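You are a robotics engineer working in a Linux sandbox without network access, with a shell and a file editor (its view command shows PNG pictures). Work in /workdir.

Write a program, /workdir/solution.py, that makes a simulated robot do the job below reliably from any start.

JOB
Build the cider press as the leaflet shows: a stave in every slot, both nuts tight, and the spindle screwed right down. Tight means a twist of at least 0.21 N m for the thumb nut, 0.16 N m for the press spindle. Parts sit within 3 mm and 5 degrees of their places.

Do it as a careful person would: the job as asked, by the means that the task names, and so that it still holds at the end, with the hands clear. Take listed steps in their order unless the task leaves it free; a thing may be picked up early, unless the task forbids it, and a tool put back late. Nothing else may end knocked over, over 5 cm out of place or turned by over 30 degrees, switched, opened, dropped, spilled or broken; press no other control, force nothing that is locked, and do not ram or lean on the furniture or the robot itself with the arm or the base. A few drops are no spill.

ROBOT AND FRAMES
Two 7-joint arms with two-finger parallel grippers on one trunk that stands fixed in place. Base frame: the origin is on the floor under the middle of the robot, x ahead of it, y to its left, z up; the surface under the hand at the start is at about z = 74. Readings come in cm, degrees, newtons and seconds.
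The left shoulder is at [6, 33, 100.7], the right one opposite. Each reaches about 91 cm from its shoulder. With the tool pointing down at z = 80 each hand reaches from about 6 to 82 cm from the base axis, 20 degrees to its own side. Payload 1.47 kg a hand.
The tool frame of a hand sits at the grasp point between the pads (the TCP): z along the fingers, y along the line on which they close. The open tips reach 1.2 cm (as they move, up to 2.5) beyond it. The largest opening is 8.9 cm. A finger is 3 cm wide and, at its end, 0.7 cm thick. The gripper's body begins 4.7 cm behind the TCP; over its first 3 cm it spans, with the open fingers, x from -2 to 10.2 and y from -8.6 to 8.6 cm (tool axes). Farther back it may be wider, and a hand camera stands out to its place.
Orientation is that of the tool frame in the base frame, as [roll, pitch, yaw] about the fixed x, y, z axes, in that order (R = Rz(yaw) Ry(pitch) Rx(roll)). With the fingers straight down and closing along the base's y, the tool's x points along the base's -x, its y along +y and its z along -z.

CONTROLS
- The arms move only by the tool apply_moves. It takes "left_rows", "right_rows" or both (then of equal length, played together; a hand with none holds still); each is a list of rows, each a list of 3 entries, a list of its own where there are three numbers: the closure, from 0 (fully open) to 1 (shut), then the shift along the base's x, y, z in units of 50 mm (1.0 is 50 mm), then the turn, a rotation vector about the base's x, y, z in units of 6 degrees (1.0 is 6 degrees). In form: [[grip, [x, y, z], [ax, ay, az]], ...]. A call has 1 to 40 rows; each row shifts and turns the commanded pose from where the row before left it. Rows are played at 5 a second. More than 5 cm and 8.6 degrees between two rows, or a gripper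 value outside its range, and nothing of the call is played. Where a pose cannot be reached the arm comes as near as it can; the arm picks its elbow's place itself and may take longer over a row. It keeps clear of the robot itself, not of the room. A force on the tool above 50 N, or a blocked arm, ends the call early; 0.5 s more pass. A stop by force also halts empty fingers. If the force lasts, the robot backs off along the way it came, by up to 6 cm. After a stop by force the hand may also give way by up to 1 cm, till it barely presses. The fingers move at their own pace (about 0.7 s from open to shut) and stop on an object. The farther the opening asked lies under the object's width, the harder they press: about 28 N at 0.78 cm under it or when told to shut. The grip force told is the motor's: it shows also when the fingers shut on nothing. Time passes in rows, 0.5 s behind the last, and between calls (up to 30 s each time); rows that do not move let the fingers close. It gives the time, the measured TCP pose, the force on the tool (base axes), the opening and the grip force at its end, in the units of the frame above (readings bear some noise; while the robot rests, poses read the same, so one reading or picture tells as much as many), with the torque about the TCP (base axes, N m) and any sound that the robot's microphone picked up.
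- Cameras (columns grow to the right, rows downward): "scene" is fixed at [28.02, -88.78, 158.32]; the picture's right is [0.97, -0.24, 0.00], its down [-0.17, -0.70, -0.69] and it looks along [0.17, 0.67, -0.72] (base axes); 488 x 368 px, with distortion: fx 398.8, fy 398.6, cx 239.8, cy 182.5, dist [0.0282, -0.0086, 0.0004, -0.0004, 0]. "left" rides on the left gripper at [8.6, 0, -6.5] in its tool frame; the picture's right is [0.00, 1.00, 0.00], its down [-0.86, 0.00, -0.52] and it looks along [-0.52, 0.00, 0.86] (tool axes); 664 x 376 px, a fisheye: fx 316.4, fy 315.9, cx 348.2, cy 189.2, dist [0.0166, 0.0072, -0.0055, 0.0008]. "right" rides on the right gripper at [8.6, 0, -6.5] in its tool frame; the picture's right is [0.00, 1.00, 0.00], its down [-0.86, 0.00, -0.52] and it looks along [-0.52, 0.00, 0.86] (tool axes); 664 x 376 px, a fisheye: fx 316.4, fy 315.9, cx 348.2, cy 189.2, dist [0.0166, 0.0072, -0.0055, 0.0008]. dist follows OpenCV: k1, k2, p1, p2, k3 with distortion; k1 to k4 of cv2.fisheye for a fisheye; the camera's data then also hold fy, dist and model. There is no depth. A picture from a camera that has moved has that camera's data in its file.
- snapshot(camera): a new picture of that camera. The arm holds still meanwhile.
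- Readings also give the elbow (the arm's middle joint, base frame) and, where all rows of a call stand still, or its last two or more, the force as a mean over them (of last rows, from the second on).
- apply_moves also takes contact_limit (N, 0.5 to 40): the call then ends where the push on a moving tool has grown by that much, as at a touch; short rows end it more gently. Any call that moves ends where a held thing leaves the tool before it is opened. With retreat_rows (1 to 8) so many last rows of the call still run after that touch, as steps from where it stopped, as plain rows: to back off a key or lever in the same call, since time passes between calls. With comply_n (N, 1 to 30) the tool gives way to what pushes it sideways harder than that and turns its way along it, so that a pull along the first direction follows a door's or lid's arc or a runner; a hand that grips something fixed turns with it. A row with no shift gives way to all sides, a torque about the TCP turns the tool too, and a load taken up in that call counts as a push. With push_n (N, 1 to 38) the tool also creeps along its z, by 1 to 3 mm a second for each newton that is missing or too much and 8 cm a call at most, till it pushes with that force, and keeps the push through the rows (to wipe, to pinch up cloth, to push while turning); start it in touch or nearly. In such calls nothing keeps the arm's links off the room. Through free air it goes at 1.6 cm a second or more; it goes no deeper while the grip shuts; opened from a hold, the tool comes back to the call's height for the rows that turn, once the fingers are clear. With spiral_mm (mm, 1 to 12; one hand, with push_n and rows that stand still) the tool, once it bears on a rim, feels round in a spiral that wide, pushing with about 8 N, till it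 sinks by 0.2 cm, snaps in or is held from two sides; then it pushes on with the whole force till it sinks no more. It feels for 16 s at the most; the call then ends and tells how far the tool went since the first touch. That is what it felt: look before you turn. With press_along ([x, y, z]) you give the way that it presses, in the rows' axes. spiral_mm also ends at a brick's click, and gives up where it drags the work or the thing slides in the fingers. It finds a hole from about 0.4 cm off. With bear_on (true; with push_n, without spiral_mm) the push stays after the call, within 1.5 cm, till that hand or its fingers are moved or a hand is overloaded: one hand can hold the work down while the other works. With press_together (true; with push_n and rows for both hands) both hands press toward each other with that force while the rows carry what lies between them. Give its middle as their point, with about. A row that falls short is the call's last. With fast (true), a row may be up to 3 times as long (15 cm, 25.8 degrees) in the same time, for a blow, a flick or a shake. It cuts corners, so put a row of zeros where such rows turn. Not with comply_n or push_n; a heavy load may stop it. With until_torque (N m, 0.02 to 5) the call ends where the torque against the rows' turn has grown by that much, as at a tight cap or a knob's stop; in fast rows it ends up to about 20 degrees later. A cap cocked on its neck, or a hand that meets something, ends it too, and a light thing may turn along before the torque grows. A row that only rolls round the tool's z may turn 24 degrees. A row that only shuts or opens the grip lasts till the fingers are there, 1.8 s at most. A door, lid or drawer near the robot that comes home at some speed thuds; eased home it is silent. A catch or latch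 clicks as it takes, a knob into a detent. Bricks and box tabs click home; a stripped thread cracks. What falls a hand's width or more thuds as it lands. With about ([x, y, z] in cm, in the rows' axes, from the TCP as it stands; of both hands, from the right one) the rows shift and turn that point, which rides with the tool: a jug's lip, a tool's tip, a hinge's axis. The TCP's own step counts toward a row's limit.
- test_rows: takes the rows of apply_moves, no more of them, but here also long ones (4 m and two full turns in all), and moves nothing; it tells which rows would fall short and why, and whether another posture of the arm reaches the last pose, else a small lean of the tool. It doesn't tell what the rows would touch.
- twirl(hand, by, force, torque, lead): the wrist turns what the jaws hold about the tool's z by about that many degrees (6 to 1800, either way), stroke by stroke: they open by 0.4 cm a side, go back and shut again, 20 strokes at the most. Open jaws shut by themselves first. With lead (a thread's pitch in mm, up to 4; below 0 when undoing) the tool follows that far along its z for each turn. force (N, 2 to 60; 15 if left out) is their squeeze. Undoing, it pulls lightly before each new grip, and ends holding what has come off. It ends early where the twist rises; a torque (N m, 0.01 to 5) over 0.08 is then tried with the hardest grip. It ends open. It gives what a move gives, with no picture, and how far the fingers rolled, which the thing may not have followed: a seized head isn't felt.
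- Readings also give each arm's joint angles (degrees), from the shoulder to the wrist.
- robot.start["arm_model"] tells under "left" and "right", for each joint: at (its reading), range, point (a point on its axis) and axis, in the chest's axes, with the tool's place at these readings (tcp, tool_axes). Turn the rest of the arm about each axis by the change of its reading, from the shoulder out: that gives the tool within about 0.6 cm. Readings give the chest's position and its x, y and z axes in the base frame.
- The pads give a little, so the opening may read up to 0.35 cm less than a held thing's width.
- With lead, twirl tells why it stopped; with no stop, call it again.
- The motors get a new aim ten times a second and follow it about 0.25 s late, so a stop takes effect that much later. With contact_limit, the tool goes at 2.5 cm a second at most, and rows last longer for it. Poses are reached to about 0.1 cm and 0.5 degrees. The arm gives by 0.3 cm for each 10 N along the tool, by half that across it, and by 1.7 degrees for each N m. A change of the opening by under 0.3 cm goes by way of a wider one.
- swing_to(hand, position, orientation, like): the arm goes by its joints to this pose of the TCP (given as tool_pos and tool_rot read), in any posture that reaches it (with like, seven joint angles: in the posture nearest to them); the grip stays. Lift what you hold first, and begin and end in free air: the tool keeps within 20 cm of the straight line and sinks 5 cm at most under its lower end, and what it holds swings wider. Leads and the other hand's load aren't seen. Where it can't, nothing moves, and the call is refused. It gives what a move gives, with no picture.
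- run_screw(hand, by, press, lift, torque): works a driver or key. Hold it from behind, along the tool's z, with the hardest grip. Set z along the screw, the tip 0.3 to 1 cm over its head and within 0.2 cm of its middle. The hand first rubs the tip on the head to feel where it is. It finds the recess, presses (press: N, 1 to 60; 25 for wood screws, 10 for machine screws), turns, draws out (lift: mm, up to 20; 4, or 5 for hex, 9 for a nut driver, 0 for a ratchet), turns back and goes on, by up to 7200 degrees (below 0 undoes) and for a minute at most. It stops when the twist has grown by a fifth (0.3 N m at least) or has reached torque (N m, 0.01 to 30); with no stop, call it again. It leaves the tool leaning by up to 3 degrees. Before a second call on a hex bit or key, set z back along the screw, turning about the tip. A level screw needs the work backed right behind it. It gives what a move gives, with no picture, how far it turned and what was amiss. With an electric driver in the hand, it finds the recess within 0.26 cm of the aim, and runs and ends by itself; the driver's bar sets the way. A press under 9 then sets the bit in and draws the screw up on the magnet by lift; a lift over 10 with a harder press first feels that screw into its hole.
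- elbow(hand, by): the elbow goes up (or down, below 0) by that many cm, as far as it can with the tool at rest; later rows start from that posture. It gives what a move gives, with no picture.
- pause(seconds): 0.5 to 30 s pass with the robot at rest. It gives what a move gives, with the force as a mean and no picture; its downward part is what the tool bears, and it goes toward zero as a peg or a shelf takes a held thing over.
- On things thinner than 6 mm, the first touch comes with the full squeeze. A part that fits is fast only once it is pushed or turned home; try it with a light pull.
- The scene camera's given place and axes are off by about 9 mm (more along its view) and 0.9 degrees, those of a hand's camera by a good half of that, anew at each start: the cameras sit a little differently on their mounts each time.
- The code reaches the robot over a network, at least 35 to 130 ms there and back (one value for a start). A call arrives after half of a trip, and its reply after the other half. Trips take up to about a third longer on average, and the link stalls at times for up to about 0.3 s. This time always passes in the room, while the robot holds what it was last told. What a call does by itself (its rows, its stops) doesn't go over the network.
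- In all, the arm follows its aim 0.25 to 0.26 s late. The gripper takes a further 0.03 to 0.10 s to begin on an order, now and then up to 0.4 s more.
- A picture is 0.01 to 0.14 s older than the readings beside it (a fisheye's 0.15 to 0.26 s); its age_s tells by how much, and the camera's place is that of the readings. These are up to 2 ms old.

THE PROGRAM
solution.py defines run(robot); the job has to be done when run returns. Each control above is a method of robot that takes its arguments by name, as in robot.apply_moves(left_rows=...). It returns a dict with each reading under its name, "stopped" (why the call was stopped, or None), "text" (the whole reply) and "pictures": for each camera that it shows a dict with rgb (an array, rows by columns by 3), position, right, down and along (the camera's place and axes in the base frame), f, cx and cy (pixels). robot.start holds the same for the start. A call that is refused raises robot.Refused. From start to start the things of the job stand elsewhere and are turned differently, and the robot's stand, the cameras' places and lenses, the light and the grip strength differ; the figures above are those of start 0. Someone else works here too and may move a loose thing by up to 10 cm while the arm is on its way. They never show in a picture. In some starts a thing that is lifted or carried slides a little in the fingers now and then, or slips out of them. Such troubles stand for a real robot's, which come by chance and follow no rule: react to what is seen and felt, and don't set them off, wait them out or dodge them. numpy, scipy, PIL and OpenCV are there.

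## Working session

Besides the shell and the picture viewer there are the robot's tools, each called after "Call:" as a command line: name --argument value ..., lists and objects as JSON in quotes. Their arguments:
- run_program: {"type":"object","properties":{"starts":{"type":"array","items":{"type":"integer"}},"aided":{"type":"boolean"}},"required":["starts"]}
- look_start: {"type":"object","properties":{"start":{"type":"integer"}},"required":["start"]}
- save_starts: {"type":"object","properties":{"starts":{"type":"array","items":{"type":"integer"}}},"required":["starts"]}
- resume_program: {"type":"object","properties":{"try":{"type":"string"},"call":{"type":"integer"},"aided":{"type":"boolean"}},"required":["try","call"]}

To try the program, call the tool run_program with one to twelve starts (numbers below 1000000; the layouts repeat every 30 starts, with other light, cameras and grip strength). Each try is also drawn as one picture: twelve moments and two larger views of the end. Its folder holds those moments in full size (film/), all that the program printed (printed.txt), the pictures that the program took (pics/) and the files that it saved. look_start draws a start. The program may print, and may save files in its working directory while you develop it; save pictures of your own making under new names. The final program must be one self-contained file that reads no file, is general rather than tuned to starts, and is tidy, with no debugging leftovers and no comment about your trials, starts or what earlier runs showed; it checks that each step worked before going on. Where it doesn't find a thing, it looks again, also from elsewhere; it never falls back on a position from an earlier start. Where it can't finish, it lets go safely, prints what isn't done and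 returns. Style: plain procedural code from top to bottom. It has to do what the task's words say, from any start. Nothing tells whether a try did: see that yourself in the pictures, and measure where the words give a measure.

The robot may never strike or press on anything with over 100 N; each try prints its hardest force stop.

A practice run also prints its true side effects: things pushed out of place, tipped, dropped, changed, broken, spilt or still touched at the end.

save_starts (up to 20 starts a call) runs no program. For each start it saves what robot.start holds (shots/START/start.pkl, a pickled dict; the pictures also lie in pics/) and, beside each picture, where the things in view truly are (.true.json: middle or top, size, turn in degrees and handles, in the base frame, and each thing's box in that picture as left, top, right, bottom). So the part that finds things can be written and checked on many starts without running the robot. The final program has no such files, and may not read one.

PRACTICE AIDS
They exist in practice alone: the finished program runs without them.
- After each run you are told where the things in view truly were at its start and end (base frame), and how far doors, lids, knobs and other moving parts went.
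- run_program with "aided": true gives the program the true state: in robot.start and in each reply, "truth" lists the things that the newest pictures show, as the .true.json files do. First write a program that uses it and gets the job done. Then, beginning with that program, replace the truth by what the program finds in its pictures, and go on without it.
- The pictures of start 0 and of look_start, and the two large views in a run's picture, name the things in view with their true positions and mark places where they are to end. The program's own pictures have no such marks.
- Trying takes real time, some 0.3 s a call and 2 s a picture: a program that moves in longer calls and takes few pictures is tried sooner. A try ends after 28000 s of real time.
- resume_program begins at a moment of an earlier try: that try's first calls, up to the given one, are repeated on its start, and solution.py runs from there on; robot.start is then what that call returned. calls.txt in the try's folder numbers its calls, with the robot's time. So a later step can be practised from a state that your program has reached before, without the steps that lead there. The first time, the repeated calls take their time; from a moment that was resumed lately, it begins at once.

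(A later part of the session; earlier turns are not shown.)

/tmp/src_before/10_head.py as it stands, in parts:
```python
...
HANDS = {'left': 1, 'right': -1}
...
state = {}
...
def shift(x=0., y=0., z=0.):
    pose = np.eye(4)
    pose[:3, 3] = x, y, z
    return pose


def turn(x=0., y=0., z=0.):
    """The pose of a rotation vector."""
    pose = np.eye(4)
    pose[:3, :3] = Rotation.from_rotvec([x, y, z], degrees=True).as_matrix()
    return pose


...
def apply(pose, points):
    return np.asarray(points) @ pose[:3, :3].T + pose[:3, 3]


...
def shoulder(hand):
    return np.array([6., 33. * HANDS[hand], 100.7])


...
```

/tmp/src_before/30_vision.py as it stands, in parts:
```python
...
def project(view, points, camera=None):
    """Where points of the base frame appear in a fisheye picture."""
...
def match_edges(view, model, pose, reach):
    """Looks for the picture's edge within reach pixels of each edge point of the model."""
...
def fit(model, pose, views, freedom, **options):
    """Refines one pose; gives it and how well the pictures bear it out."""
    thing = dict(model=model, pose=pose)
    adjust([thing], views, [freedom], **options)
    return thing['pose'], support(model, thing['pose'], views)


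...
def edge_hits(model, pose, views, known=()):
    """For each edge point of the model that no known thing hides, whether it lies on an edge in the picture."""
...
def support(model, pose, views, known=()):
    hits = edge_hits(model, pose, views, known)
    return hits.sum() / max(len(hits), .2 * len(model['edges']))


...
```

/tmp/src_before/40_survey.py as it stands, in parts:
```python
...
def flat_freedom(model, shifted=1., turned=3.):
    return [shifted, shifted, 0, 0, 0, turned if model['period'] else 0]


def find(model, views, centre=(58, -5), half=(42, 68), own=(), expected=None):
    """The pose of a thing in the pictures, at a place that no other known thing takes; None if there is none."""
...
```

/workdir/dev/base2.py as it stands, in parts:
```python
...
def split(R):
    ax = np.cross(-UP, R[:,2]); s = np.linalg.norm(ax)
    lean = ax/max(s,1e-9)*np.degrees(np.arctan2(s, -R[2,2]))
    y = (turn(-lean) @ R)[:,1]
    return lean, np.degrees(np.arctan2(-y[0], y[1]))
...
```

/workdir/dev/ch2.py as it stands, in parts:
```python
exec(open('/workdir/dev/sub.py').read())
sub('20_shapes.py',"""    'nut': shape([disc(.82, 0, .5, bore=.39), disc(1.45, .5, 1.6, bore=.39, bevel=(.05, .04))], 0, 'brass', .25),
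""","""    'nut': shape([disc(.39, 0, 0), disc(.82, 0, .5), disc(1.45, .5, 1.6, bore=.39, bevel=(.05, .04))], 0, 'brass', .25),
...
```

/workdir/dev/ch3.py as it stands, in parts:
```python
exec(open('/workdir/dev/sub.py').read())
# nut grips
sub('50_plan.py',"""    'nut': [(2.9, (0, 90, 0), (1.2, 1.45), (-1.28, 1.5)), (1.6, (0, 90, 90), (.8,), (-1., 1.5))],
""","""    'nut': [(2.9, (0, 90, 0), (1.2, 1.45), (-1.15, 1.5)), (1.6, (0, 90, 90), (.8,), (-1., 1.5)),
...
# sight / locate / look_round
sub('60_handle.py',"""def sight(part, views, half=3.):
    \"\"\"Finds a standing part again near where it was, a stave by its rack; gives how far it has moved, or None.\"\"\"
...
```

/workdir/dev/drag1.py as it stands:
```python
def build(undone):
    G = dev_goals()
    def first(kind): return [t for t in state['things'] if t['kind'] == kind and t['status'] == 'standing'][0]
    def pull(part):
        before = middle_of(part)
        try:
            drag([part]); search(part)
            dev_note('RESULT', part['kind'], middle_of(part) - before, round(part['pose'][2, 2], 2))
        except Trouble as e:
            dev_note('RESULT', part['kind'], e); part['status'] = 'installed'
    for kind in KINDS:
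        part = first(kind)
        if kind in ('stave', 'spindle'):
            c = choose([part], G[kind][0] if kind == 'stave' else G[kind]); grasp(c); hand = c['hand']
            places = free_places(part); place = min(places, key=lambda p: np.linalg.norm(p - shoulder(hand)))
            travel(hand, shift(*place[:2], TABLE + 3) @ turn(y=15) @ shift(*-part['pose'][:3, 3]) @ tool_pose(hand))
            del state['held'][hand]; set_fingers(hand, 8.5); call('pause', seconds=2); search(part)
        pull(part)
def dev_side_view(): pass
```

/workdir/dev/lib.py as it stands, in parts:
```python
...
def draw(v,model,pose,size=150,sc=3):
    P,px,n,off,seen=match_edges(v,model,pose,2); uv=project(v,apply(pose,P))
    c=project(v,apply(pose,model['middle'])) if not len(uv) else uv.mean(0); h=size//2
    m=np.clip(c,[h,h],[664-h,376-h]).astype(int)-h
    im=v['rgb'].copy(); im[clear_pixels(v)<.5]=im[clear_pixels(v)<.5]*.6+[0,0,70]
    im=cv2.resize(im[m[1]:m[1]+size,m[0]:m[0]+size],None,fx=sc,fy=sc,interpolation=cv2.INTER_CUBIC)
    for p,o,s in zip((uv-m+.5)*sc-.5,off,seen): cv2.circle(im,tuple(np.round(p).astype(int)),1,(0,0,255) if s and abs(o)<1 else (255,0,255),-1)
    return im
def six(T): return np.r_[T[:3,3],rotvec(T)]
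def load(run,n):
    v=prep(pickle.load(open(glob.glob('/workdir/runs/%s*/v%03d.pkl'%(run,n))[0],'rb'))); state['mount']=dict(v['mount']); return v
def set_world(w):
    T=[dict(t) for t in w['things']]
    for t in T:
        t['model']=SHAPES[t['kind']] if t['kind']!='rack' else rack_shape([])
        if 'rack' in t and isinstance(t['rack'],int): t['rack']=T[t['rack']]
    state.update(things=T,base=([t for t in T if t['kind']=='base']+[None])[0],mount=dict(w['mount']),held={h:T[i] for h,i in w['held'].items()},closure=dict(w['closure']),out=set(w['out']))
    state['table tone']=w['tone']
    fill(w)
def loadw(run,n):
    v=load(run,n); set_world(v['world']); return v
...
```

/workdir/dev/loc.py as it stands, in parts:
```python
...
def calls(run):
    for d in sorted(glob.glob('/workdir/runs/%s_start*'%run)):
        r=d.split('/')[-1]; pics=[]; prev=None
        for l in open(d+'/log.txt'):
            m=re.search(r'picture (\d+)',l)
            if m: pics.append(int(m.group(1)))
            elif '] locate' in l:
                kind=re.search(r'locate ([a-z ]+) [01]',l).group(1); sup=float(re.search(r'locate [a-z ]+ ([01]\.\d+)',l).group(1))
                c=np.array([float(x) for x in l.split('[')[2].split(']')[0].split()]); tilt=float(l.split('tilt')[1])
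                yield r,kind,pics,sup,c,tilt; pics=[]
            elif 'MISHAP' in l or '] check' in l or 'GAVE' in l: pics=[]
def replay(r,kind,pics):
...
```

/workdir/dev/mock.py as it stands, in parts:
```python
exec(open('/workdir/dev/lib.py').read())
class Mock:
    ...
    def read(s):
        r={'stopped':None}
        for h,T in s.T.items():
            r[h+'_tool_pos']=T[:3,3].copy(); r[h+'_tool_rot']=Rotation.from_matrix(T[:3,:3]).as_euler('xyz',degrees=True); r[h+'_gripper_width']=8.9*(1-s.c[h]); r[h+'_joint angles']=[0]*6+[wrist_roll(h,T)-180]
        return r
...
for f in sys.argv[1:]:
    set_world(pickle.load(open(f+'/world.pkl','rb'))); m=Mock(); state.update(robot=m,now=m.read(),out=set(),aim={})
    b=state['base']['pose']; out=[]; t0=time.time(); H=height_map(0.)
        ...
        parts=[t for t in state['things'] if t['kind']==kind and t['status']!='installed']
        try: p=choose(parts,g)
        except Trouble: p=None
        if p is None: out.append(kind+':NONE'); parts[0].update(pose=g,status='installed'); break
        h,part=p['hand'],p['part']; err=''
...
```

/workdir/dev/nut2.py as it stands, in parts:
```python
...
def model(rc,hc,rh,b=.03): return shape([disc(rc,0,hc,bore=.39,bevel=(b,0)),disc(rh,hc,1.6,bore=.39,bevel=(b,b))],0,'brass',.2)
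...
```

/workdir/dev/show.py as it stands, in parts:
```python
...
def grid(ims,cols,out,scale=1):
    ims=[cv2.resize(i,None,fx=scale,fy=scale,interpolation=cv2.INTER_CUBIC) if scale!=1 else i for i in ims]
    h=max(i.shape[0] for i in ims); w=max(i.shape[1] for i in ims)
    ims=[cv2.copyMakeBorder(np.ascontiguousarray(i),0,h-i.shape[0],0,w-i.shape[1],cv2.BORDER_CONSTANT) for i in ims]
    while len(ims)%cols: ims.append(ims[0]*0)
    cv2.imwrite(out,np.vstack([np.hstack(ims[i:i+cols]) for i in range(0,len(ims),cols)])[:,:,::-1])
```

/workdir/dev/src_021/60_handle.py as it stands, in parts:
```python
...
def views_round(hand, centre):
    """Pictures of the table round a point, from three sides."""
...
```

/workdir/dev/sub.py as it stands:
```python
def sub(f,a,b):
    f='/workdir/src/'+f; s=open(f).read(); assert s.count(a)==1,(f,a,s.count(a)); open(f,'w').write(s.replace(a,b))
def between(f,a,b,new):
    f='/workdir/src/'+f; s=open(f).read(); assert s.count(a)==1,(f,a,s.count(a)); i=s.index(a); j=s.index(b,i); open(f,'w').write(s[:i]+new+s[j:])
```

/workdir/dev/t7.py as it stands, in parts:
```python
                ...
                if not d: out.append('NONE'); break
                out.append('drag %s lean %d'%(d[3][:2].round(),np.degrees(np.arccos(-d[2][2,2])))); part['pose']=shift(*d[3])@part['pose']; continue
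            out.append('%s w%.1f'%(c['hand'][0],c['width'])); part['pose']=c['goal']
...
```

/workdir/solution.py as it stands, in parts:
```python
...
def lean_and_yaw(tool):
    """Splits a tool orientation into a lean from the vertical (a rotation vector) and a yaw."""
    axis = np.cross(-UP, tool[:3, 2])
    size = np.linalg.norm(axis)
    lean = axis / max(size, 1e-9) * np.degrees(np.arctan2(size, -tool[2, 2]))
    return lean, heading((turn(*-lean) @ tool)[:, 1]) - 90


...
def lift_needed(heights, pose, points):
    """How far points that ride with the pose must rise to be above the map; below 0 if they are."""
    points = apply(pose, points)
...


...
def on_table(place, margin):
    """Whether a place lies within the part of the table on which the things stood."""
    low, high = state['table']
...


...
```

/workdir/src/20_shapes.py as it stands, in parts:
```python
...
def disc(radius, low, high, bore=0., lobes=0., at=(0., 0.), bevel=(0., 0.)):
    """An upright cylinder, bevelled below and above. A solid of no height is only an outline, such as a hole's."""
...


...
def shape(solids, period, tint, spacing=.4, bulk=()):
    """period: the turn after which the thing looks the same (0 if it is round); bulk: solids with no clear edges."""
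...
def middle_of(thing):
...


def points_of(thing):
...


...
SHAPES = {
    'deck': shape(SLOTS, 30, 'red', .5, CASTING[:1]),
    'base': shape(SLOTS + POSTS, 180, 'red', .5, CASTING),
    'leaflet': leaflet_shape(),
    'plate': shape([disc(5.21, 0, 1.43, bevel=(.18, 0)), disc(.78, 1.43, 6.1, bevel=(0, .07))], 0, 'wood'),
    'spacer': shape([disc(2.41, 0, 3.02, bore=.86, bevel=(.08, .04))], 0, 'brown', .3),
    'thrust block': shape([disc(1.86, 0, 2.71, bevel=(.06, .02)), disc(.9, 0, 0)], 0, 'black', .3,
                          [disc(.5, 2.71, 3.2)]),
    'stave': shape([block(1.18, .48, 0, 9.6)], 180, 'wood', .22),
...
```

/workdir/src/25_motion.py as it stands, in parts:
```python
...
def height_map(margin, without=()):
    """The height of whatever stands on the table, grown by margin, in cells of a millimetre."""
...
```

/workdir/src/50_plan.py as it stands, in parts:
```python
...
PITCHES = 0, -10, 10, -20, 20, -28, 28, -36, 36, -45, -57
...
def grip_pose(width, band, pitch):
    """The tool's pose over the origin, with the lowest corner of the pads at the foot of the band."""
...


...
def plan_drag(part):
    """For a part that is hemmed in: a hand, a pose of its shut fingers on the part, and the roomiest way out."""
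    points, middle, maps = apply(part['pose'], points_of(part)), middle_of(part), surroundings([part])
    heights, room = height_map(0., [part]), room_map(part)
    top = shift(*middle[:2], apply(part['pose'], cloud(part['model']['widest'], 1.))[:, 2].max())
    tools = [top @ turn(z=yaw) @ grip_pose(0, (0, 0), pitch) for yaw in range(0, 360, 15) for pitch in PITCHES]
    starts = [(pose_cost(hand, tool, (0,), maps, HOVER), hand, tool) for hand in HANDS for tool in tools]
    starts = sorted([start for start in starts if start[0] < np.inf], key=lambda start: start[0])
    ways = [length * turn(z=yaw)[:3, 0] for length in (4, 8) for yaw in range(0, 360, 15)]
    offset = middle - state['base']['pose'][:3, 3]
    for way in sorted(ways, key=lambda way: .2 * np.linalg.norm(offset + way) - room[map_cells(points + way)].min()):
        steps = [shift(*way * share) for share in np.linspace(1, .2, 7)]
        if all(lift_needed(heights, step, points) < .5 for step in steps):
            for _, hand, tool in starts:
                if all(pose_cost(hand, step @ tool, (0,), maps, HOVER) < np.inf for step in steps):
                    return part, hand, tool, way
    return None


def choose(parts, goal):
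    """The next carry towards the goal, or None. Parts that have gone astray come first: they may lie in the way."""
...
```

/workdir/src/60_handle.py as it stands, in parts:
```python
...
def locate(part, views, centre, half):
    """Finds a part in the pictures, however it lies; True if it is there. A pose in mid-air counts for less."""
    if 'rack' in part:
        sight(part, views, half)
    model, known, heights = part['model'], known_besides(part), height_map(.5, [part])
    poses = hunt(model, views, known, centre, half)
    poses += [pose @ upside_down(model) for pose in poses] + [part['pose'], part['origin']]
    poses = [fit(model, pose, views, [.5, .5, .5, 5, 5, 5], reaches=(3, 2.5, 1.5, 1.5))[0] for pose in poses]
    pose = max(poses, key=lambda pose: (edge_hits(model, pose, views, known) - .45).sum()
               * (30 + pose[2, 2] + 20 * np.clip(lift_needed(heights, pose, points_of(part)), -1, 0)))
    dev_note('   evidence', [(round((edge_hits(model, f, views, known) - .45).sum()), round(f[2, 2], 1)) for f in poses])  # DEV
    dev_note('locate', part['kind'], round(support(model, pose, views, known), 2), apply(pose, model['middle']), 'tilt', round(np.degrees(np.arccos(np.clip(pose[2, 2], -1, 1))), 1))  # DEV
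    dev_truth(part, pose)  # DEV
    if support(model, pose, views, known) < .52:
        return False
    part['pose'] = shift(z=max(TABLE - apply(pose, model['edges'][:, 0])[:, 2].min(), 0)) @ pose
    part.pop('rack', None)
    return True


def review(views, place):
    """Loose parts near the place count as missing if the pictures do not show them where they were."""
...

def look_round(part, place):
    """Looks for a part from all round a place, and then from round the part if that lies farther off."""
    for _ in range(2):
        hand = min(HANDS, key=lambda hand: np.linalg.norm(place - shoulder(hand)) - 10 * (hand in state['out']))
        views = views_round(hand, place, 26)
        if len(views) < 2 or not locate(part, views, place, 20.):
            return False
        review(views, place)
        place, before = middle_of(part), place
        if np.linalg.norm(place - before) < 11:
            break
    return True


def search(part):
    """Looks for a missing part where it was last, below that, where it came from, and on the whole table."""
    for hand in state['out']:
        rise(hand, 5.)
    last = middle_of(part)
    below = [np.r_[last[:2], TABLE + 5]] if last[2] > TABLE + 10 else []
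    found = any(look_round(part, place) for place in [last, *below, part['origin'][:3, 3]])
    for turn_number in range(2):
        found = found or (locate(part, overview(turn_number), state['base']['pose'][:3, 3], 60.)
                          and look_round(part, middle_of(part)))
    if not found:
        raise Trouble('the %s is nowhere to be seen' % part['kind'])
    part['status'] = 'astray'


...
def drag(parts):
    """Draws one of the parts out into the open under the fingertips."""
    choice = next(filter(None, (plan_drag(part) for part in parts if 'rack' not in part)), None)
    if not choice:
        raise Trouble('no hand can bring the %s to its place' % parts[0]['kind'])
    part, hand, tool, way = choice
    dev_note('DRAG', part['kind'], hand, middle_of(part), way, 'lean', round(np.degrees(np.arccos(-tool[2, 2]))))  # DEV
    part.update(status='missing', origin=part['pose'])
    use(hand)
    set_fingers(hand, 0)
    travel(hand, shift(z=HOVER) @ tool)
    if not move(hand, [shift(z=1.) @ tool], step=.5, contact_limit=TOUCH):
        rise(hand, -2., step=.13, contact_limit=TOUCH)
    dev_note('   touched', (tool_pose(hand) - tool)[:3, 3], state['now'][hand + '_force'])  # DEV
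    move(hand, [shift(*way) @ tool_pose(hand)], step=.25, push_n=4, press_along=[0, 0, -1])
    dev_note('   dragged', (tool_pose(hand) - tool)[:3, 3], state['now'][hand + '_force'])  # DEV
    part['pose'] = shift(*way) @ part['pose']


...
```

```bash
cd /workdir; for s in 211 212; do echo == $s; grep -E "DRAG|touched|dragged|RESULT|locate|MISHAP|stopped ." runs/030_start$s/log.txt | cut -c1-170; done
```

```text
== 211
[106 211s] locate stave 0.89 [ 49.77 -27.06  75.15] tilt 90.6
[106 211s] DRAG stave right [ 49.77 -27.06  75.24] [-3.46  2.    0.  ] lean 0
[111 232s]    touched [ 0.04 -0.   -0.07] [0.6, 0.3, 0.6]
[112 236s]    dragged [-3.31  2.03 -0.09] [1.5, -0.1, 4.7]
[130 259s] locate stave 0.81 [ 46.42 -25.05  75.18] tilt 90.0
[130 259s] RESULT stave [-3.35  2.01 -0.05] -0.0
[161 324s] locate spindle 0.65 [55.79 -9.25 77.9 ] tilt 60.3
[177 356s] locate spindle 0.67 [55.76 -9.25 77.84] tilt 58.7
[177 356s] DRAG spindle left [55.76 -9.25 78.02] [-2.83  2.83  0.  ] lean 20
[186 395s]    touched [ 0.11 -0.17 -0.72] [1.8, -0.8, 2.3]
[187 399s]    dragged [-2.67  2.51 -1.83] [0.5, 0.0, 2.3]
[205 421s] locate spindle 0.57 [54.29 -8.95 76.68] tilt 70.3
[205 421s] RESULT spindle [-1.47  0.3  -1.19] 0.34
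[205 421s] DRAG spacer right [ 69.93 -21.57  75.51] [0. 8. 0.] lean 0
[214 456s]    touched [ 0.03  0.12 -0.02] [-0.3, -0.4, -0.6]
[215 463s]    dragged [ 0.02  7.94 -0.01] [-0.5, -1.0, 3.8]
[233 488s] locate spacer 0.9 [ 69.97 -13.84  75.51] tilt 1.3
[233 488s] RESULT spacer [0.04 7.73 0.02] 1.0
== 212
[106 229s] locate stave 0.88 [ 27.92 -22.88  74.49] tilt 90.9
[106 229s] DRAG stave left [ 27.92 -22.88  74.56] [-2.83  2.83  0.  ] lean 0
[115 267s]    touched [ 0.12 -0.09 -0.12] [0.1, -0.4, -0.1]
[116 271s]    dragged [-2.7   2.75 -0.12] [1.5, -0.4, 4.6]
[137 308s] locate stave 0.38 [ 24.2  -25.75  76.08] tilt 90.1
[157 352s] locate stave 0.05 [ 24.94 -19.99  74.78] tilt 90.9
[187 409s] locate stave 0.09 [ 25.09 -20.08  74.75] tilt 90.3
[216 467s] locate stave 0.07 [ 28.23 -22.68  75.38] tilt 86.0
[216 467s] RESULT stave the stave is nowhere to be seen
[247 532s] locate spindle 0.72 [ 41.6  -21.37  76.53] tilt 71.4
[247 532s] DRAG spindle left [ 41.6  -21.37  76.7 ] [-3.86 -1.04  0.  ] lean 0
[256 568s]    touched [-0.   -0.01 -0.33] [0.3, -0.1, 0.0]
[257 572s]    dragged [-3.84 -1.02 -2.37] [-0.1, 0.3, 0.1]
[278 608s] locate spindle 0.68 [ 41.5  -21.45  76.63] tilt 71.1
[278 608s] RESULT spindle [-0.1  -0.08  0.03] 0.32
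[278 608s] DRAG spacer right [ 72.91 -44.34  75.51] [7.73 2.07 0.  ] lean 20
[287 641s]    touched [ 0.03  0.01 -0.35] [0.1, -0.3, -0.3]
[288 648s]    dragged [ 7.75  1.82 -0.33] [-1.7, -0.4, 4.3]
[306 678s] locate spacer 0.89 [ 80.68 -42.56  75.45] tilt 0.4
[306 678s] RESULT spacer [7.76 1.77 0.01] 1.0
[306 678s] DRAG nut left [60.81 42.02 75.05] [6.93 4.   0.  ] lean 0
[315 708s]    touched [0.09 0.01 0.01] [-0.8, 0.1, 0.1]
[316 715s]    dragged [ 7.11  3.84 -1.58] [-1.8, -1.9, 4.5]
[334 741s] locate nut 0.93 [61.82 42.57 75.27] tilt 37.7
[334 741s] RESULT nut [1.01 0.55 0.28] 0.79
[334 741s] DRAG thrust block left [ 29.65 -31.66  75.36] [-4.   -6.93  0.  ] lean 20
[339 767s]    touched [-0.1  -0.16  0.5 ] [0.8, -0.9, 0.1]
[340 774s]    dragged [-4.11 -6.99  0.51] [0.9, 1.5, 3.7]
[363 815s] locate thrust block 0.93 [ 26.06 -38.24  75.26] tilt 0.1
[363 815s] RESULT thrust block [-3.59 -6.57  0.  ] 1.0
```

View /workdir/runs/030_start212/film.png

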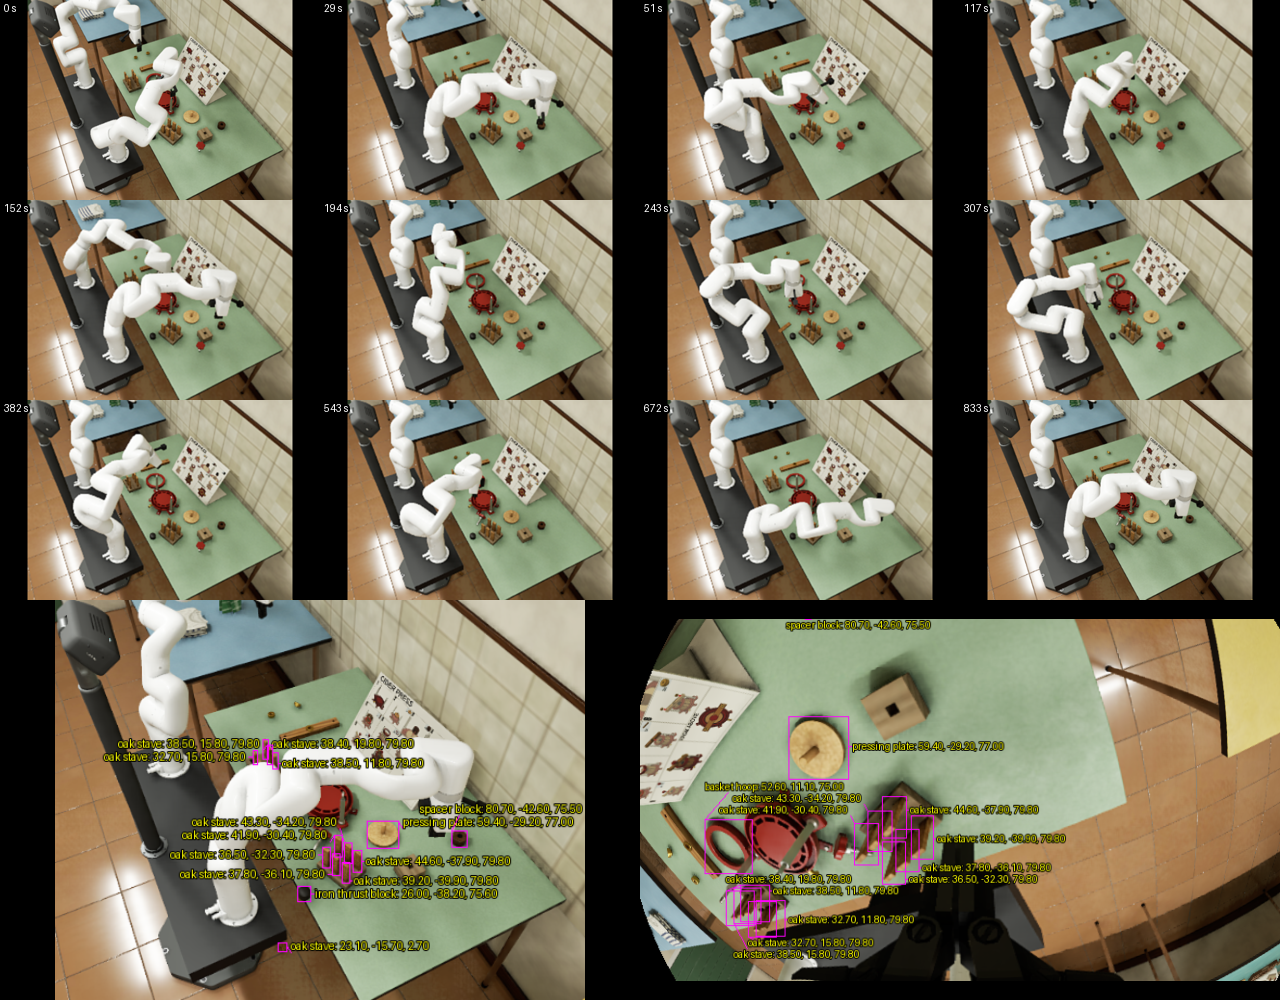

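```bash
cd /workdir; cat > /tmp/e.py <<'E'
exec(open('/workdir/dev/sub.py').read())
sub('50_plan.py',"grip_pose(0, (0, 0), pitch) for yaw in range(0, 360, 15) for pitch in PITCHES]","grip_pose(0, (0, .1), pitch) for yaw in range(0, 360, 15) for pitch in PITCHES]")
sub('50_plan.py',"""        if all(lift_needed(heights, step, points) < .5 for step in steps):
""","""        if on_table(middle + way, 4.) and all(lift_needed(heights, step, points) < .5 for step in steps):
""")
sub('60_handle.py',"round(np.degrees(np.arccos(-tool[2, 2]))))","round(np.linalg.norm(lean_and_yaw(tool)[0])))")
E
python3 /tmp/e.py; python3 dev/build.py; grep -n "arccos" solution.py | cut -c1-160
rm -f /tmp/t7_*; sed -i 's/np.degrees(np.arccos(-d\[2\]\[2,2\]))/np.linalg.norm(lean_and_yaw(d[2])[0])/' dev/t7.py; (timeout 400 python3 dev/t7.py 1 20 stave spindle > /tmp/a.txt 2>&1 &) ; timeout 400 python3 dev/loc.py 029 1 'thrust block' | head -30; cat /tmp/a.txt
```

```text
1602 lines
610:                    angle = np.arctan2(away[1], away[0]) + side * np.arccos(solid['radius'] / np.hypot(*away))
1062:    lean = np.degrees(np.arccos(np.clip(-tool[2, 2], -1, 1)))
1265:    dev_note('locate', part['kind'], round(support(model, pose, views, known), 2), apply(pose, model['middle']), 'tilt', round(np.degrees(np.arccos(np.clip
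1459:    dev_note('PLAN', part['kind'], choice['hand'], round(choice['cost'], 1), choice['width'], choice['gap'], 'lead', choice['lead'], 'leans', [round(np.deg
181 thrust block 38 5 centre [68. -8. 81.] | was 0.91 [ 71.4 -12.8  75.2] 1 | now 0.91 [ 71.4 -12.8  75.2] 1 10s
182 thrust block 32 5 centre [ 40. -16.  79.] | was 0.94 [ 37.1 -19.1  75.2] 1 | now 0.95 [ 37.1 -19.1  75.2] 1 11s
199 thrust block 31 5 centre [70. -3. 81.] | was 0.91 [73.3 -7.2 75.2] 1 | now 0.91 [73.3 -7.1 75.2] 0 11s
199 thrust block 37 5 centre [63.  5. 81.] | was 0.86 [63.6  5.  84.1] 0 | now 0.87 [63.6  5.1 84.1] 0 12s
201 thrust block 43 5 centre [ 61. -18.  80.] | was 0.83 [ 53.7 -31.7  75.9] 90 | now 0.54 [ 53.8 -31.5  76.1] 31 11s
201 thrust block 48 5 centre [ 54. -32.  75.] | was 0.74 [ 53.7 -31.7  75.9] 91 | now 0.75 [ 53.7 -31.7  75.9] 91 11s
201 thrust block 54 5 centre [ 42. -38.  75.] | was 0.75 [ 42.1 -38.3  75.8] 89 | now 0.76 [ 42.1 -38.3  75.9] 89 10s
203 thrust block 32 5 centre [50. -2. 80.] | was 0.64 [ 69.1 -19.1  75.5] 47 | now 0.81 [ 68.7 -18.7  75.8] 86 10s
203 thrust block 37 5 centre [ 69. -19.  76.] | was 0.71 [ 68.8 -18.7  75.8] 83 | now 0.71 [ 68.7 -18.7  75.8] 85 10s
203 thrust block 43 5 centre [ 58. -20.  75.] | was 0.8 [ 57.5 -20.2  75.8] 86 | now 0.78 [ 57.5 -20.2  75.8] 86 11s
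204 thrust block 32 5 centre [ 53. -18.  80.] | was 0.78 [ 52.5 -17.6  75.9] 1 | now 0.79 [ 52.5 -17.6  75.9] 1 12s
204 thrust block 44 5 centre [ 40. -42.  74.] | was 0.93 [ 40.  -42.1  75.9] 0 | now 0.8 [ 40.  -42.1  76. ] 180 12s
204 thrust block 55 5 centre [ 58. -22.  74.] | was 0.89 [ 58.  -22.   75.9] 0 | now 0.76 [ 58. -22.  76.] 180 10s
204 thrust block 68 5 centre [52. 14. 73.] | was 0.94 [52.  14.  75.9] 1 | now 0.84 [52.  14.  75.9] 179 10s
204 thrust block 79 5 centre [60. 10. 73.] | was 0.85 [60.  10.  75.9] 1 | now 0.77 [60.  10.  75.9] 179 11s
204 thrust block 91 5 centre [60. 10. 73.] | was 0.82 [60.   9.9 75.9] 180 | now 0.82 [60.   9.9 75.9] 180 10s
204 thrust block 97 5 centre [44. 34. 74.] | was 0.76 [44.2 34.2 76. ] 88 | now 0.76 [44.2 34.2 76. ] 88 9s
205 thrust block 40 5 centre [ 61. -23.  79.] | was 0.91 [ 62.9 -28.3  75.2] 1 | now 0.91 [ 62.9 -28.3  75.2] 1 9s
206 thrust block 37 5 centre [58. -7. 81.] | was 0.96 [ 71.9 -22.1  75.3] 0 | now 0.97 [ 71.9 -22.1  75.3] 0 9s
206 thrust block 42 5 centre [ 72. -22.  75.] | was 0.89 [ 71.9 -22.1  75.2] 0 | now 0.89 [ 71.9 -22.1  75.2] 0 9s
209 thrust block 42 5 centre [ 52. -17.  81.] | was 0.9 [ 53.4 -22.   75.2] 0 | now 0.9 [ 53.4 -22.   75.2] 0 9s
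   6 ['drag [ 2. -3.] lean 57', 'drag [ 6. -6.] lean 36', 'r w1.0', 'l w1.0', 'IN']
   7 ['drag [0. 4.] lean 57', 'l w2.4', 'l w1.0', 'IN']
   10 ['drag [-0. -8.] lean 36', 'r w1.0', 'r w1.0', 'IN']
   14 ['drag [-7. -4.] lean 9', 'l w2.4', 'l w1.0', 'IN']
   18 ['drag [-6.  6.] lean 45', 'l w2.4', 'l w1.0', 'IN']
stave 20 of 20 [] 147s
   0 ['drag [ 2. -8.] lean 36', 'r w5.4', 'r w5.4', 'IN']
   3 ['drag [0. 8.] lean 0', 'r w5.4', 'IN']
   4 ['drag [ 4. -7.] lean 19', 'r w5.4', 'r w5.4', 'IN']
   12 ['drag [-8.  0.] lean 28', 'r w5.4', 'IN']
   17 ['drag [ 2. -8.] lean 19', 'r w5.4', 'l w5.4', 'IN']
spindle 19 of 20 [16] 40s
```

```bash
cd /workdir; cat > /tmp/e.py <<'E'
exec(open('/workdir/dev/sub.py').read())
sub('60_handle.py','''    """Finds a part in the pictures, however it lies; True if it is there. A pose in mid-air counts for less."""
''','''    """Finds a part in the pictures, however it lies; gives how well they bear that out, 0 if it is not there."""
''')
sub('60_handle.py',"""    pose = max(poses, key=lambda pose: (edge_hits""","""    # Of poses that fit alike, one that rests on something wins, and then an upright one.
    pose = max(poses, key=lambda pose: (edge_hits""")
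sub('60_handle.py',"""    if support(model, pose, views, known) < .52:
        return False
""","""    borne = support(model, pose, views, known)
    if borne < .52:
        return 0
""")
sub('60_handle.py',"""    part.pop('rack', None)
    return True
""","""    part.pop('rack', None)
    return borne
""")
between('60_handle.py',"def look_round(part, place):","def search(",'''def look_round(part, place):
    """Looks for a part from all round a place, and again from round the part if it is farther off or in doubt."""
    for _ in range(2):
        hand = min(HANDS, key=lambda hand: np.linalg.norm(place - shoulder(hand)) - 10 * (hand in state['out']))
        views = views_round(hand, place, 26)
        borne = len(views) > 1 and locate(part, views, place, 20.)
        if not borne:
            return False
        review(views, place)
        place, before = middle_of(part), place
        if borne > .7 and np.linalg.norm(place - before) < 11:
            break
    return True


''')
E
python3 /tmp/e.py; python3 dev/build.py; cat > /tmp/s4.py <<'E'
__name__='x'; exec(open('/workdir/dev/loc.py').read())
ok,s,m,t,c,V,part=replay('029_start204','thrust block',list(range(32,37)))
print(notes); H=height_map(.5,[part]); print(lift_needed(H,part['pose'],points_of(part)),[(t['kind'],t['pose'][:3,3].round(1)) for t in state['things'] if np.linalg.norm(t['pose'][:3,3]-m)<16])
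grid([draw(v,part['model'],part['pose'],100,3) for v in V],5,'/tmp/a.png')
E
python3 /tmp/s4.py
```

```text
1605 lines
[('hunt scores', array([0.45, 0.45, 0.44, 0.44, 0.44])), ('   evidence', [(88, -1.0), (84, -1.0), (86, -1.0), (82, -1.0), (79, -1.0), (92, 1.0), (90, 1.0), (91, 1.0), (89, 1.0), (90, 1.0), (-13, 1.0), (-42, 1.0)]), ('locate', 'thrust block', 0.79, array([ 52.51, -17.55,  75.89]), 'tilt', 1.1)]
2.4480547577905156 [('base', array([48.5, -5. , 74. ])), ('rack', array([ 41.5, -23.8,  74. ])), ('plate', array([48.6, -5. , 78.8])), ('spacer', array([48.6, -5. , 80.2])), ('thrust block', array([ 52.5, -17.5,  74.5])), ('stave', array([ 37.9, -20.4,  75. ])), ('stave', array([ 38.6, -24.3,  75. ])), ('stave', array([ 43.6, -19.3,  75. ])), ('stave', array([ 44.4, -23.3,  75. ])), ('stave', array([ 45.1, -27.2,  75. ]))]
```

View /tmp/a.png

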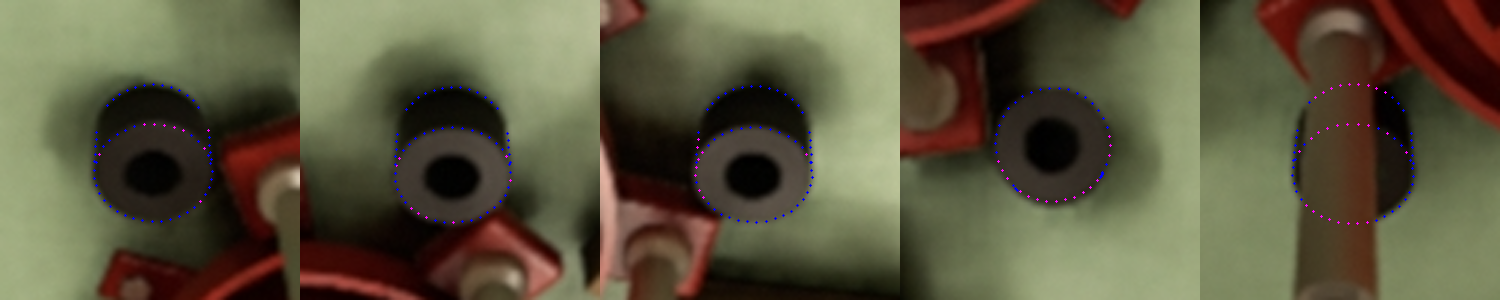

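```bash
cd /workdir; cat > /tmp/s4.py <<'E'
__name__='x'; exec(open('/workdir/dev/loc.py').read())
ims=[]; model=SHAPES['thrust block']
for first,c in (32,(52.51,-17.55,75.89)),(55,(58.03,-22,75.9)),(79,(60,10,75.9)):
    V=[load('029_start204',n) for n in range(first,first+5)]
    pose=shift(*c)@turn(x=180)@shift(*-model['middle'])
    pose,b=fit(model,pose,V,[.5,.5,.5,5,5,5],reaches=(3,2.5,1.5,1.5)); print(six(pose),b)
    for v in V:
        P,px,n,off,seen=match_edges(v,model,pose,4); s=np.hypot(P[:,0],P[:,1])<1; out=np.sign(((project(v,apply(pose,P))-project(v,pose[:3,3]))*n).sum(1))
        print(s.sum(),(off*out)[s].round(1))
    ims+=[draw(v,model,pose,80,4) for v in V]
grid(ims,5,'/tmp/a.png')
E
python3 /tmp/s4.py
```

```text
[  52.54  -17.59   77.35 -178.54   -0.01    2.15] 0.6323907455012854
18 [-0.6 -0.6 -0.5 -0.2 -0.3  0.2  0.3  0.1  0.1 -0.   0.  -1.  -1.2 -1.4 -1.7 -1.5 -1.7 -1.4]
18 [-0.4 -0.5 -0.9 -0.9 -0.9 -0.9 -0.9 -0.8 -1.  -0.9 -1.  -1.  -0.9 -0.9 -0.8 -0.3 -0.5 -0.3]
18 [-0.4 -0.7 -1.  -1.3 -1.4 -1.3 -1.3 -1.3 -1.1 -0.9 -0.9 -0.6 -0.4  0.   0.2  0.2  0.  -0.4]
18 [-1.3 -1.  -0.7 -0.5 -0.3  0.1  0.2  0.1  0.3 -0.1  0.1 -0.1 -0.4 -0.4 -1.  -1.3 -1.1 -0.9]
18 [ 4.   3.1 -2.  -1.5 -3.3 -4.1  1.1 -4.1  1.9 -1.1 -1.6 -2.3 -1.   0.2 -1.8 -2.2 -1.6  0.5]
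[ 58.03 -22.    77.39 179.91  -0.     0.08] 0.7544303797468355
18 [-1.8 -1.7 -1.7 -1.1 -0.7 -0.4 -0.2  0.1  0.4  0.5  0.5  0.7  0.4  0.2 -0.2 -0.8 -1.  -1.5]
18 [-0.5 -0.8 -1.1 -1.  -1.1 -0.8 -0.8 -0.8 -0.4 -0.2  0.   0.  -0.1 -0.  -0.1 -0.1 -0.1 -0.2]
18 [-0.1 -0.1 -0.3 -0.6 -0.8 -0.8 -1.  -1.1 -0.9 -1.  -0.8 -0.6 -0.4 -0.4 -0.1 -0.3 -0.1 -0.2]
18 [-0.1 -0.   0.   0.  -0.1 -0.5 -0.4 -0.5 -0.8 -0.8 -1.  -1.  -1.  -0.8 -1.  -0.7 -0.5 -0.3]
18 [-1.3 -0.8 -0.5  0.2  0.3  0.3  0.1  0.2  0.2 -0.1  0.1 -0.3 -0.8 -1.  -1.2 -1.7 -1.6 -1.4]
[  59.98    9.98   77.26 -179.41   -0.     -1.27] 0.7626262626262627
18 [-0.1 -0.2 -0.6 -0.5 -0.3 -0.2 -0.1  0.1 -0.1 -0.1 -0.1 -0.1  0.  -0.   0.3  0.1 -0.1 -0.2]
18 [ 0.8  0.3 -0.2 -0.9 -1.  -1.3 -1.2 -1.3 -0.9 -0.8 -0.4  0.2  0.5  1.1  1.4  1.5  1.2  1.5]
18 [-0.   0.4  0.3  0.2  0.1  0.2  0.3  0.3  0.1  0.1  0.5  0.   0.   0.  -0.1 -0.  -0.  -0. ]
18 [ 0.1  0.3  0.4  0.2 -0.   0.  -0.  -0.2 -0.1  0.1  0.2 -0.1 -0.1 -0.2 -0.3 -0.3 -0.1  0.1]
18 [-0.5 -0.6 -0.1  0.5  0.5  0.  -0.1  0.3  0.4  0.  -0.1 -0.  -0.1 -0.1 -0.1 -0.4 -0.9 -1. ]
```

View /tmp/a.png

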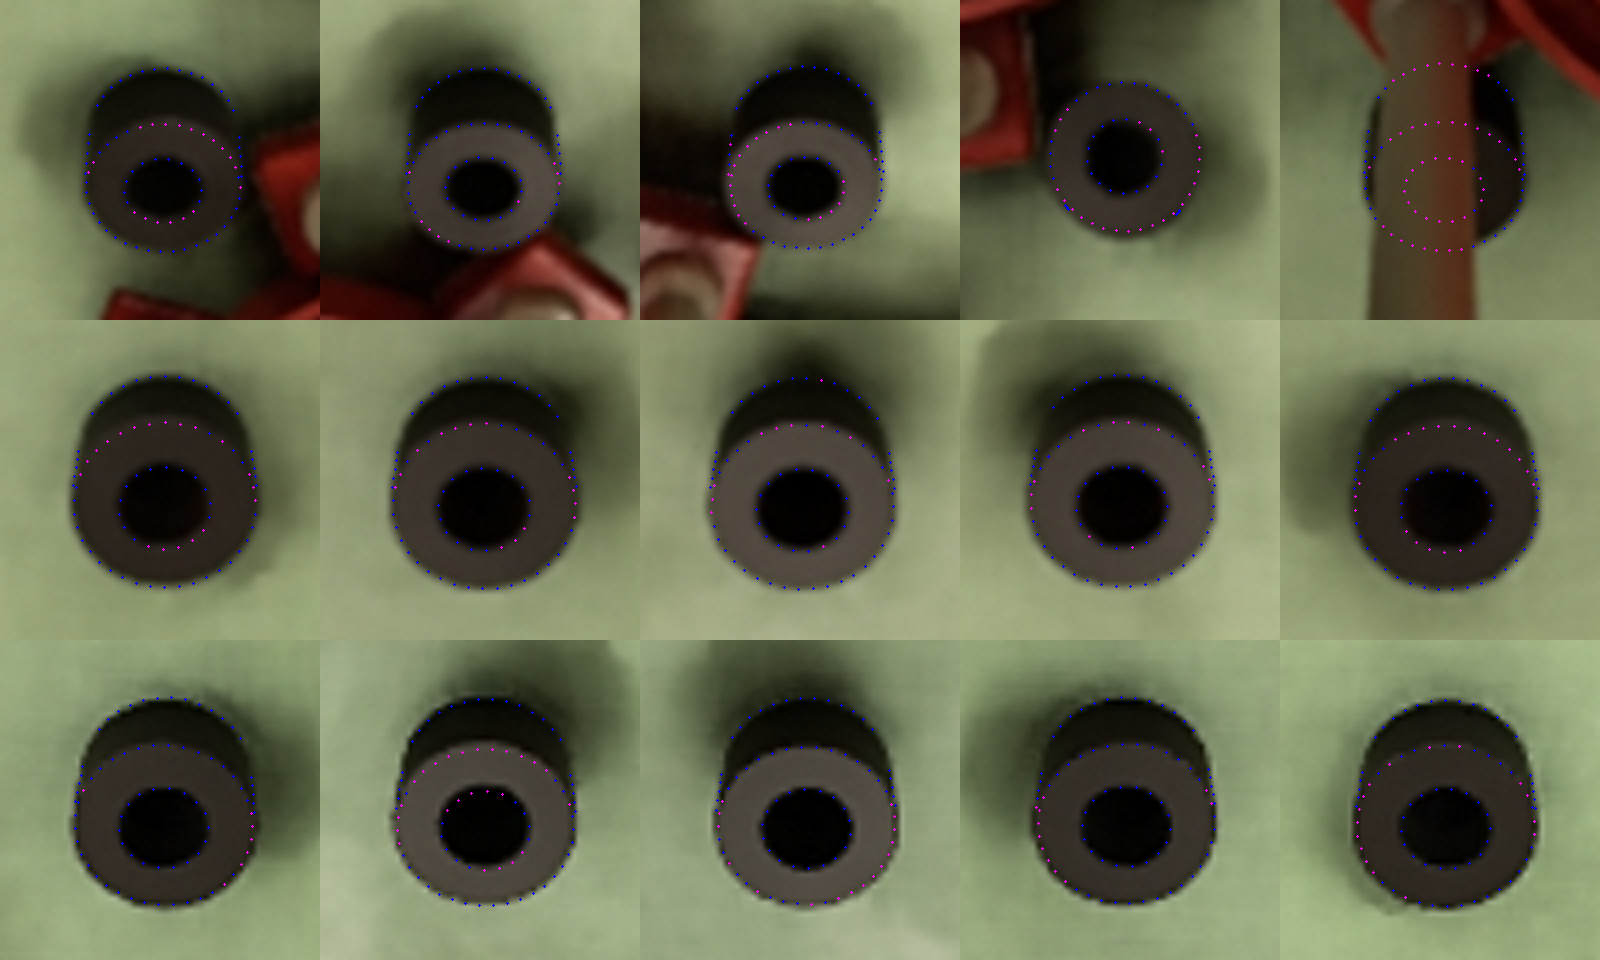

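```bash
cd /workdir; cat > /tmp/s5.py <<'E'
__name__='x'; exec(open('/workdir/dev/loc.py').read())
cases=[('029_start204',32,(52.51,-17.55,75.89)),('029_start204',55,(58.03,-22,75.9)),('029_start204',79,(60,10,75.9)),('029_start181',38,(71.4,-12.8,75.3)),('029_start205',40,(62.9,-28.3,75.3)),('029_start209',42,(53.4,-22,75.3))]
for r,h,b,s in (1.86,2.71,(.06,.02),.9),(1.86,2.71,(0,.02),.87),(1.86,2.65,(0,.02),.87),(1.86,2.6,(0,.02),.87),(1.87,2.65,(0,.05),.88):
    model=shape([disc(r,0,h,bevel=b),disc(s,0,0)],0,'black',.3,[disc(.5,2.71,3.2)]); out=[]
    for run,first,c in cases:
        V=[load(run,n) for n in range(first,first+5)]; e=[]
        for a in 0,180:
            pose,_=fit(model,shift(*c)@turn(x=a)@shift(*-model['middle']),V,[.5,.5,.5,5,5,5],reaches=(3,2.5,1.5,1.5)); e+=[round((edge_hits(model,pose,V)-.45).sum()),round(pose[2,3],2)]
        out.append(e)
    print(r,h,b,s,out)
E
python3 /tmp/s5.py
```

```text
1.86 2.71 (0.06, 0.02) 0.9 [[82, 74.54, 71, 77.35], [128, 74.56, 120, 77.39], [114, 74.52, 124, 77.26], [109, 73.87, 79, 76.74], [114, 73.86, 82, 76.7], [122, 73.88, 88, 76.71]]
1.86 2.71 (0, 0.02) 0.87 [[74, 74.58, 125, 77.23], [119, 74.58, 190, 77.25], [125, 74.57, 178, 77.22], [119, 73.89, 82, 76.53], [117, 73.89, 84, 76.55], [135, 73.92, 93, 76.57]]
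1.86 2.65 (0, 0.02) 0.87 [[75, 74.63, 130, 77.22], [130, 74.64, 197, 77.25], [129, 74.62, 174, 77.22], [121, 73.95, 84, 76.52], [118, 73.95, 86, 76.54], [134, 73.97, 92, 76.55]]
1.86 2.6 (0, 0.02) 0.87 [[84, 74.67, 133, 77.22], [137, 74.69, 200, 77.24], [122, 74.66, 171, 77.21], [121, 74.0, 84, 76.52], [121, 73.99, 87, 76.53], [134, 74.01, 92, 76.54]]
1.87 2.65 (0, 0.05) 0.88 [[69, 74.7, 135, 77.21], [128, 74.73, 201, 77.23], [113, 74.67, 176, 77.19], [119, 74.03, 78, 76.48], [119, 74.01, 88, 76.51], [138, 74.04, 85, 76.52]]
```

```bash
cd /workdir; cat > /tmp/e.py <<'E'
exec(open('/workdir/dev/sub.py').read())
sub('20_shapes.py',"""shape([disc(1.86, 0, 2.71, bevel=(.06, .02)), disc(.9, 0, 0)], 0, 'black', .3,
                          [disc(.5, 2.71, 3.2)]),""","""shape([disc(1.86, 0, 2.6), disc(.87, 0, 0)], 0, 'black', .3, [disc(.5, 2.6, 3.2)]),""")
E
python3 /tmp/e.py; python3 dev/build.py; cat > /tmp/s6.py <<'E'
exec(open('/workdir/dev/lib.py').read())
import re
def dev_note(*a): pass
# the changed model in the survey pictures and in the check after placing
for d in sorted(glob.glob('runs/028_start*'))[:8]:
    r=d.split('/')[-1]; L=open(d+'/log.txt').read()
    V=[load(r,n) for n in range(1,9)]; set_world(pickle.load(open(d+'/world.pkl','rb')))
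    t=[t for t in state['things'] if t['kind']=='thrust block'][0]
    p=find(t['model'],V,t['pose'][:2,3],(6,6),own=[t]); a=(round(support(t['model'],p,V),2),(p-t['pose'])[:2,3])
    i=L.find('check thrust')
    if i<0: print(r,a); continue
    n=int(re.findall(r'picture (\d+)',L[:i])[-1]); v=loadw(r,n); g=[t for t in state['things'] if t['kind']=='plate'][0]['pose']@shift(z=4.45)
    pose,b=fit(t['model'],g,[v],flat_freedom(t['model'],.3,2),reaches=(3,2,1.5)); print(r,a,round(b,2),(pose-g)[:2,3],'was',L[i:i+45])
E
python3 /tmp/s6.py; python3 - <<'E'
import re
s=open('/workdir/dev/mock.py').read().replace("""        try: p=choose(parts,g)
        except Trouble: p=None
""","""        p=choose(parts,g)
""")
open('/workdir/dev/mock.py','w').write(s)
E
timeout 300 python3 dev/mock.py runs/030_start212 | tail -1 | cut -c1-400
```

```text
1604 lines
028_start153 (0.88, array([-0.06, -0.04])) 0.87 [-0.06  0.04] was check thrust block 0.85 [-0.06 -0.07  0.    0
028_start154 (0.95, array([-0.01, -0.04])) 0.74 [-0.04 -0.1 ] was check thrust block 0.78 [ 0.02  0.06  0.    0
028_start156 (0.86, array([-0.02, -0.07])) 0.9 [-0.03 -0.05] was check thrust block 0.89 [-0.03  0.03  0.    0
028_start158 (0.91, array([-0.  , -0.06])) 0.87 [0.01 0.03] was check thrust block 0.87 [-0.12 -0.03  0.    0
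028_start159 (0.93, array([ 0.02, -0.02])) 0.85 [0.01 0.04] was check thrust block 0.85 [-0.12 -0.02  0.    0
028_start162 (0.68, array([0.  , 0.02])) 0.84 [ 0. -0.] was check thrust block 0.82 [-0.06  0.    0.    0
028_start163 (0.95, array([-0.02, -0.04])) 0.77 [ 0.02 -0.01] was check thrust block 0.75 [-0.09  0.02  0.    0
028_start164 (0.9, array([ 0.02, -0.02])) 0.7 [-0.06 -0.07] was check thrust block 0.69 [0.01 0.02 0.   0.   
runs/030_start212 pl:r0/1.4 sp:r10/1.3 th:l0/1.6 st:l0/0.6 st:r0/1.9 st:r0/1.6 st:r0/1.4 st:r0/1.5 st:l36/5.6 st:l36/5.1 st:r0/2.2 st:l10/2.5 st:r0/2.0 st:r-10/2.3 st:r0/1.6 ho:r0/0.5 be:l0/1.2 nu:l0/0.9 nu:l-10/1.9 sp:r0/1.3 reach 2.3 [ 42. 269.] 31 s 353 s rows
```

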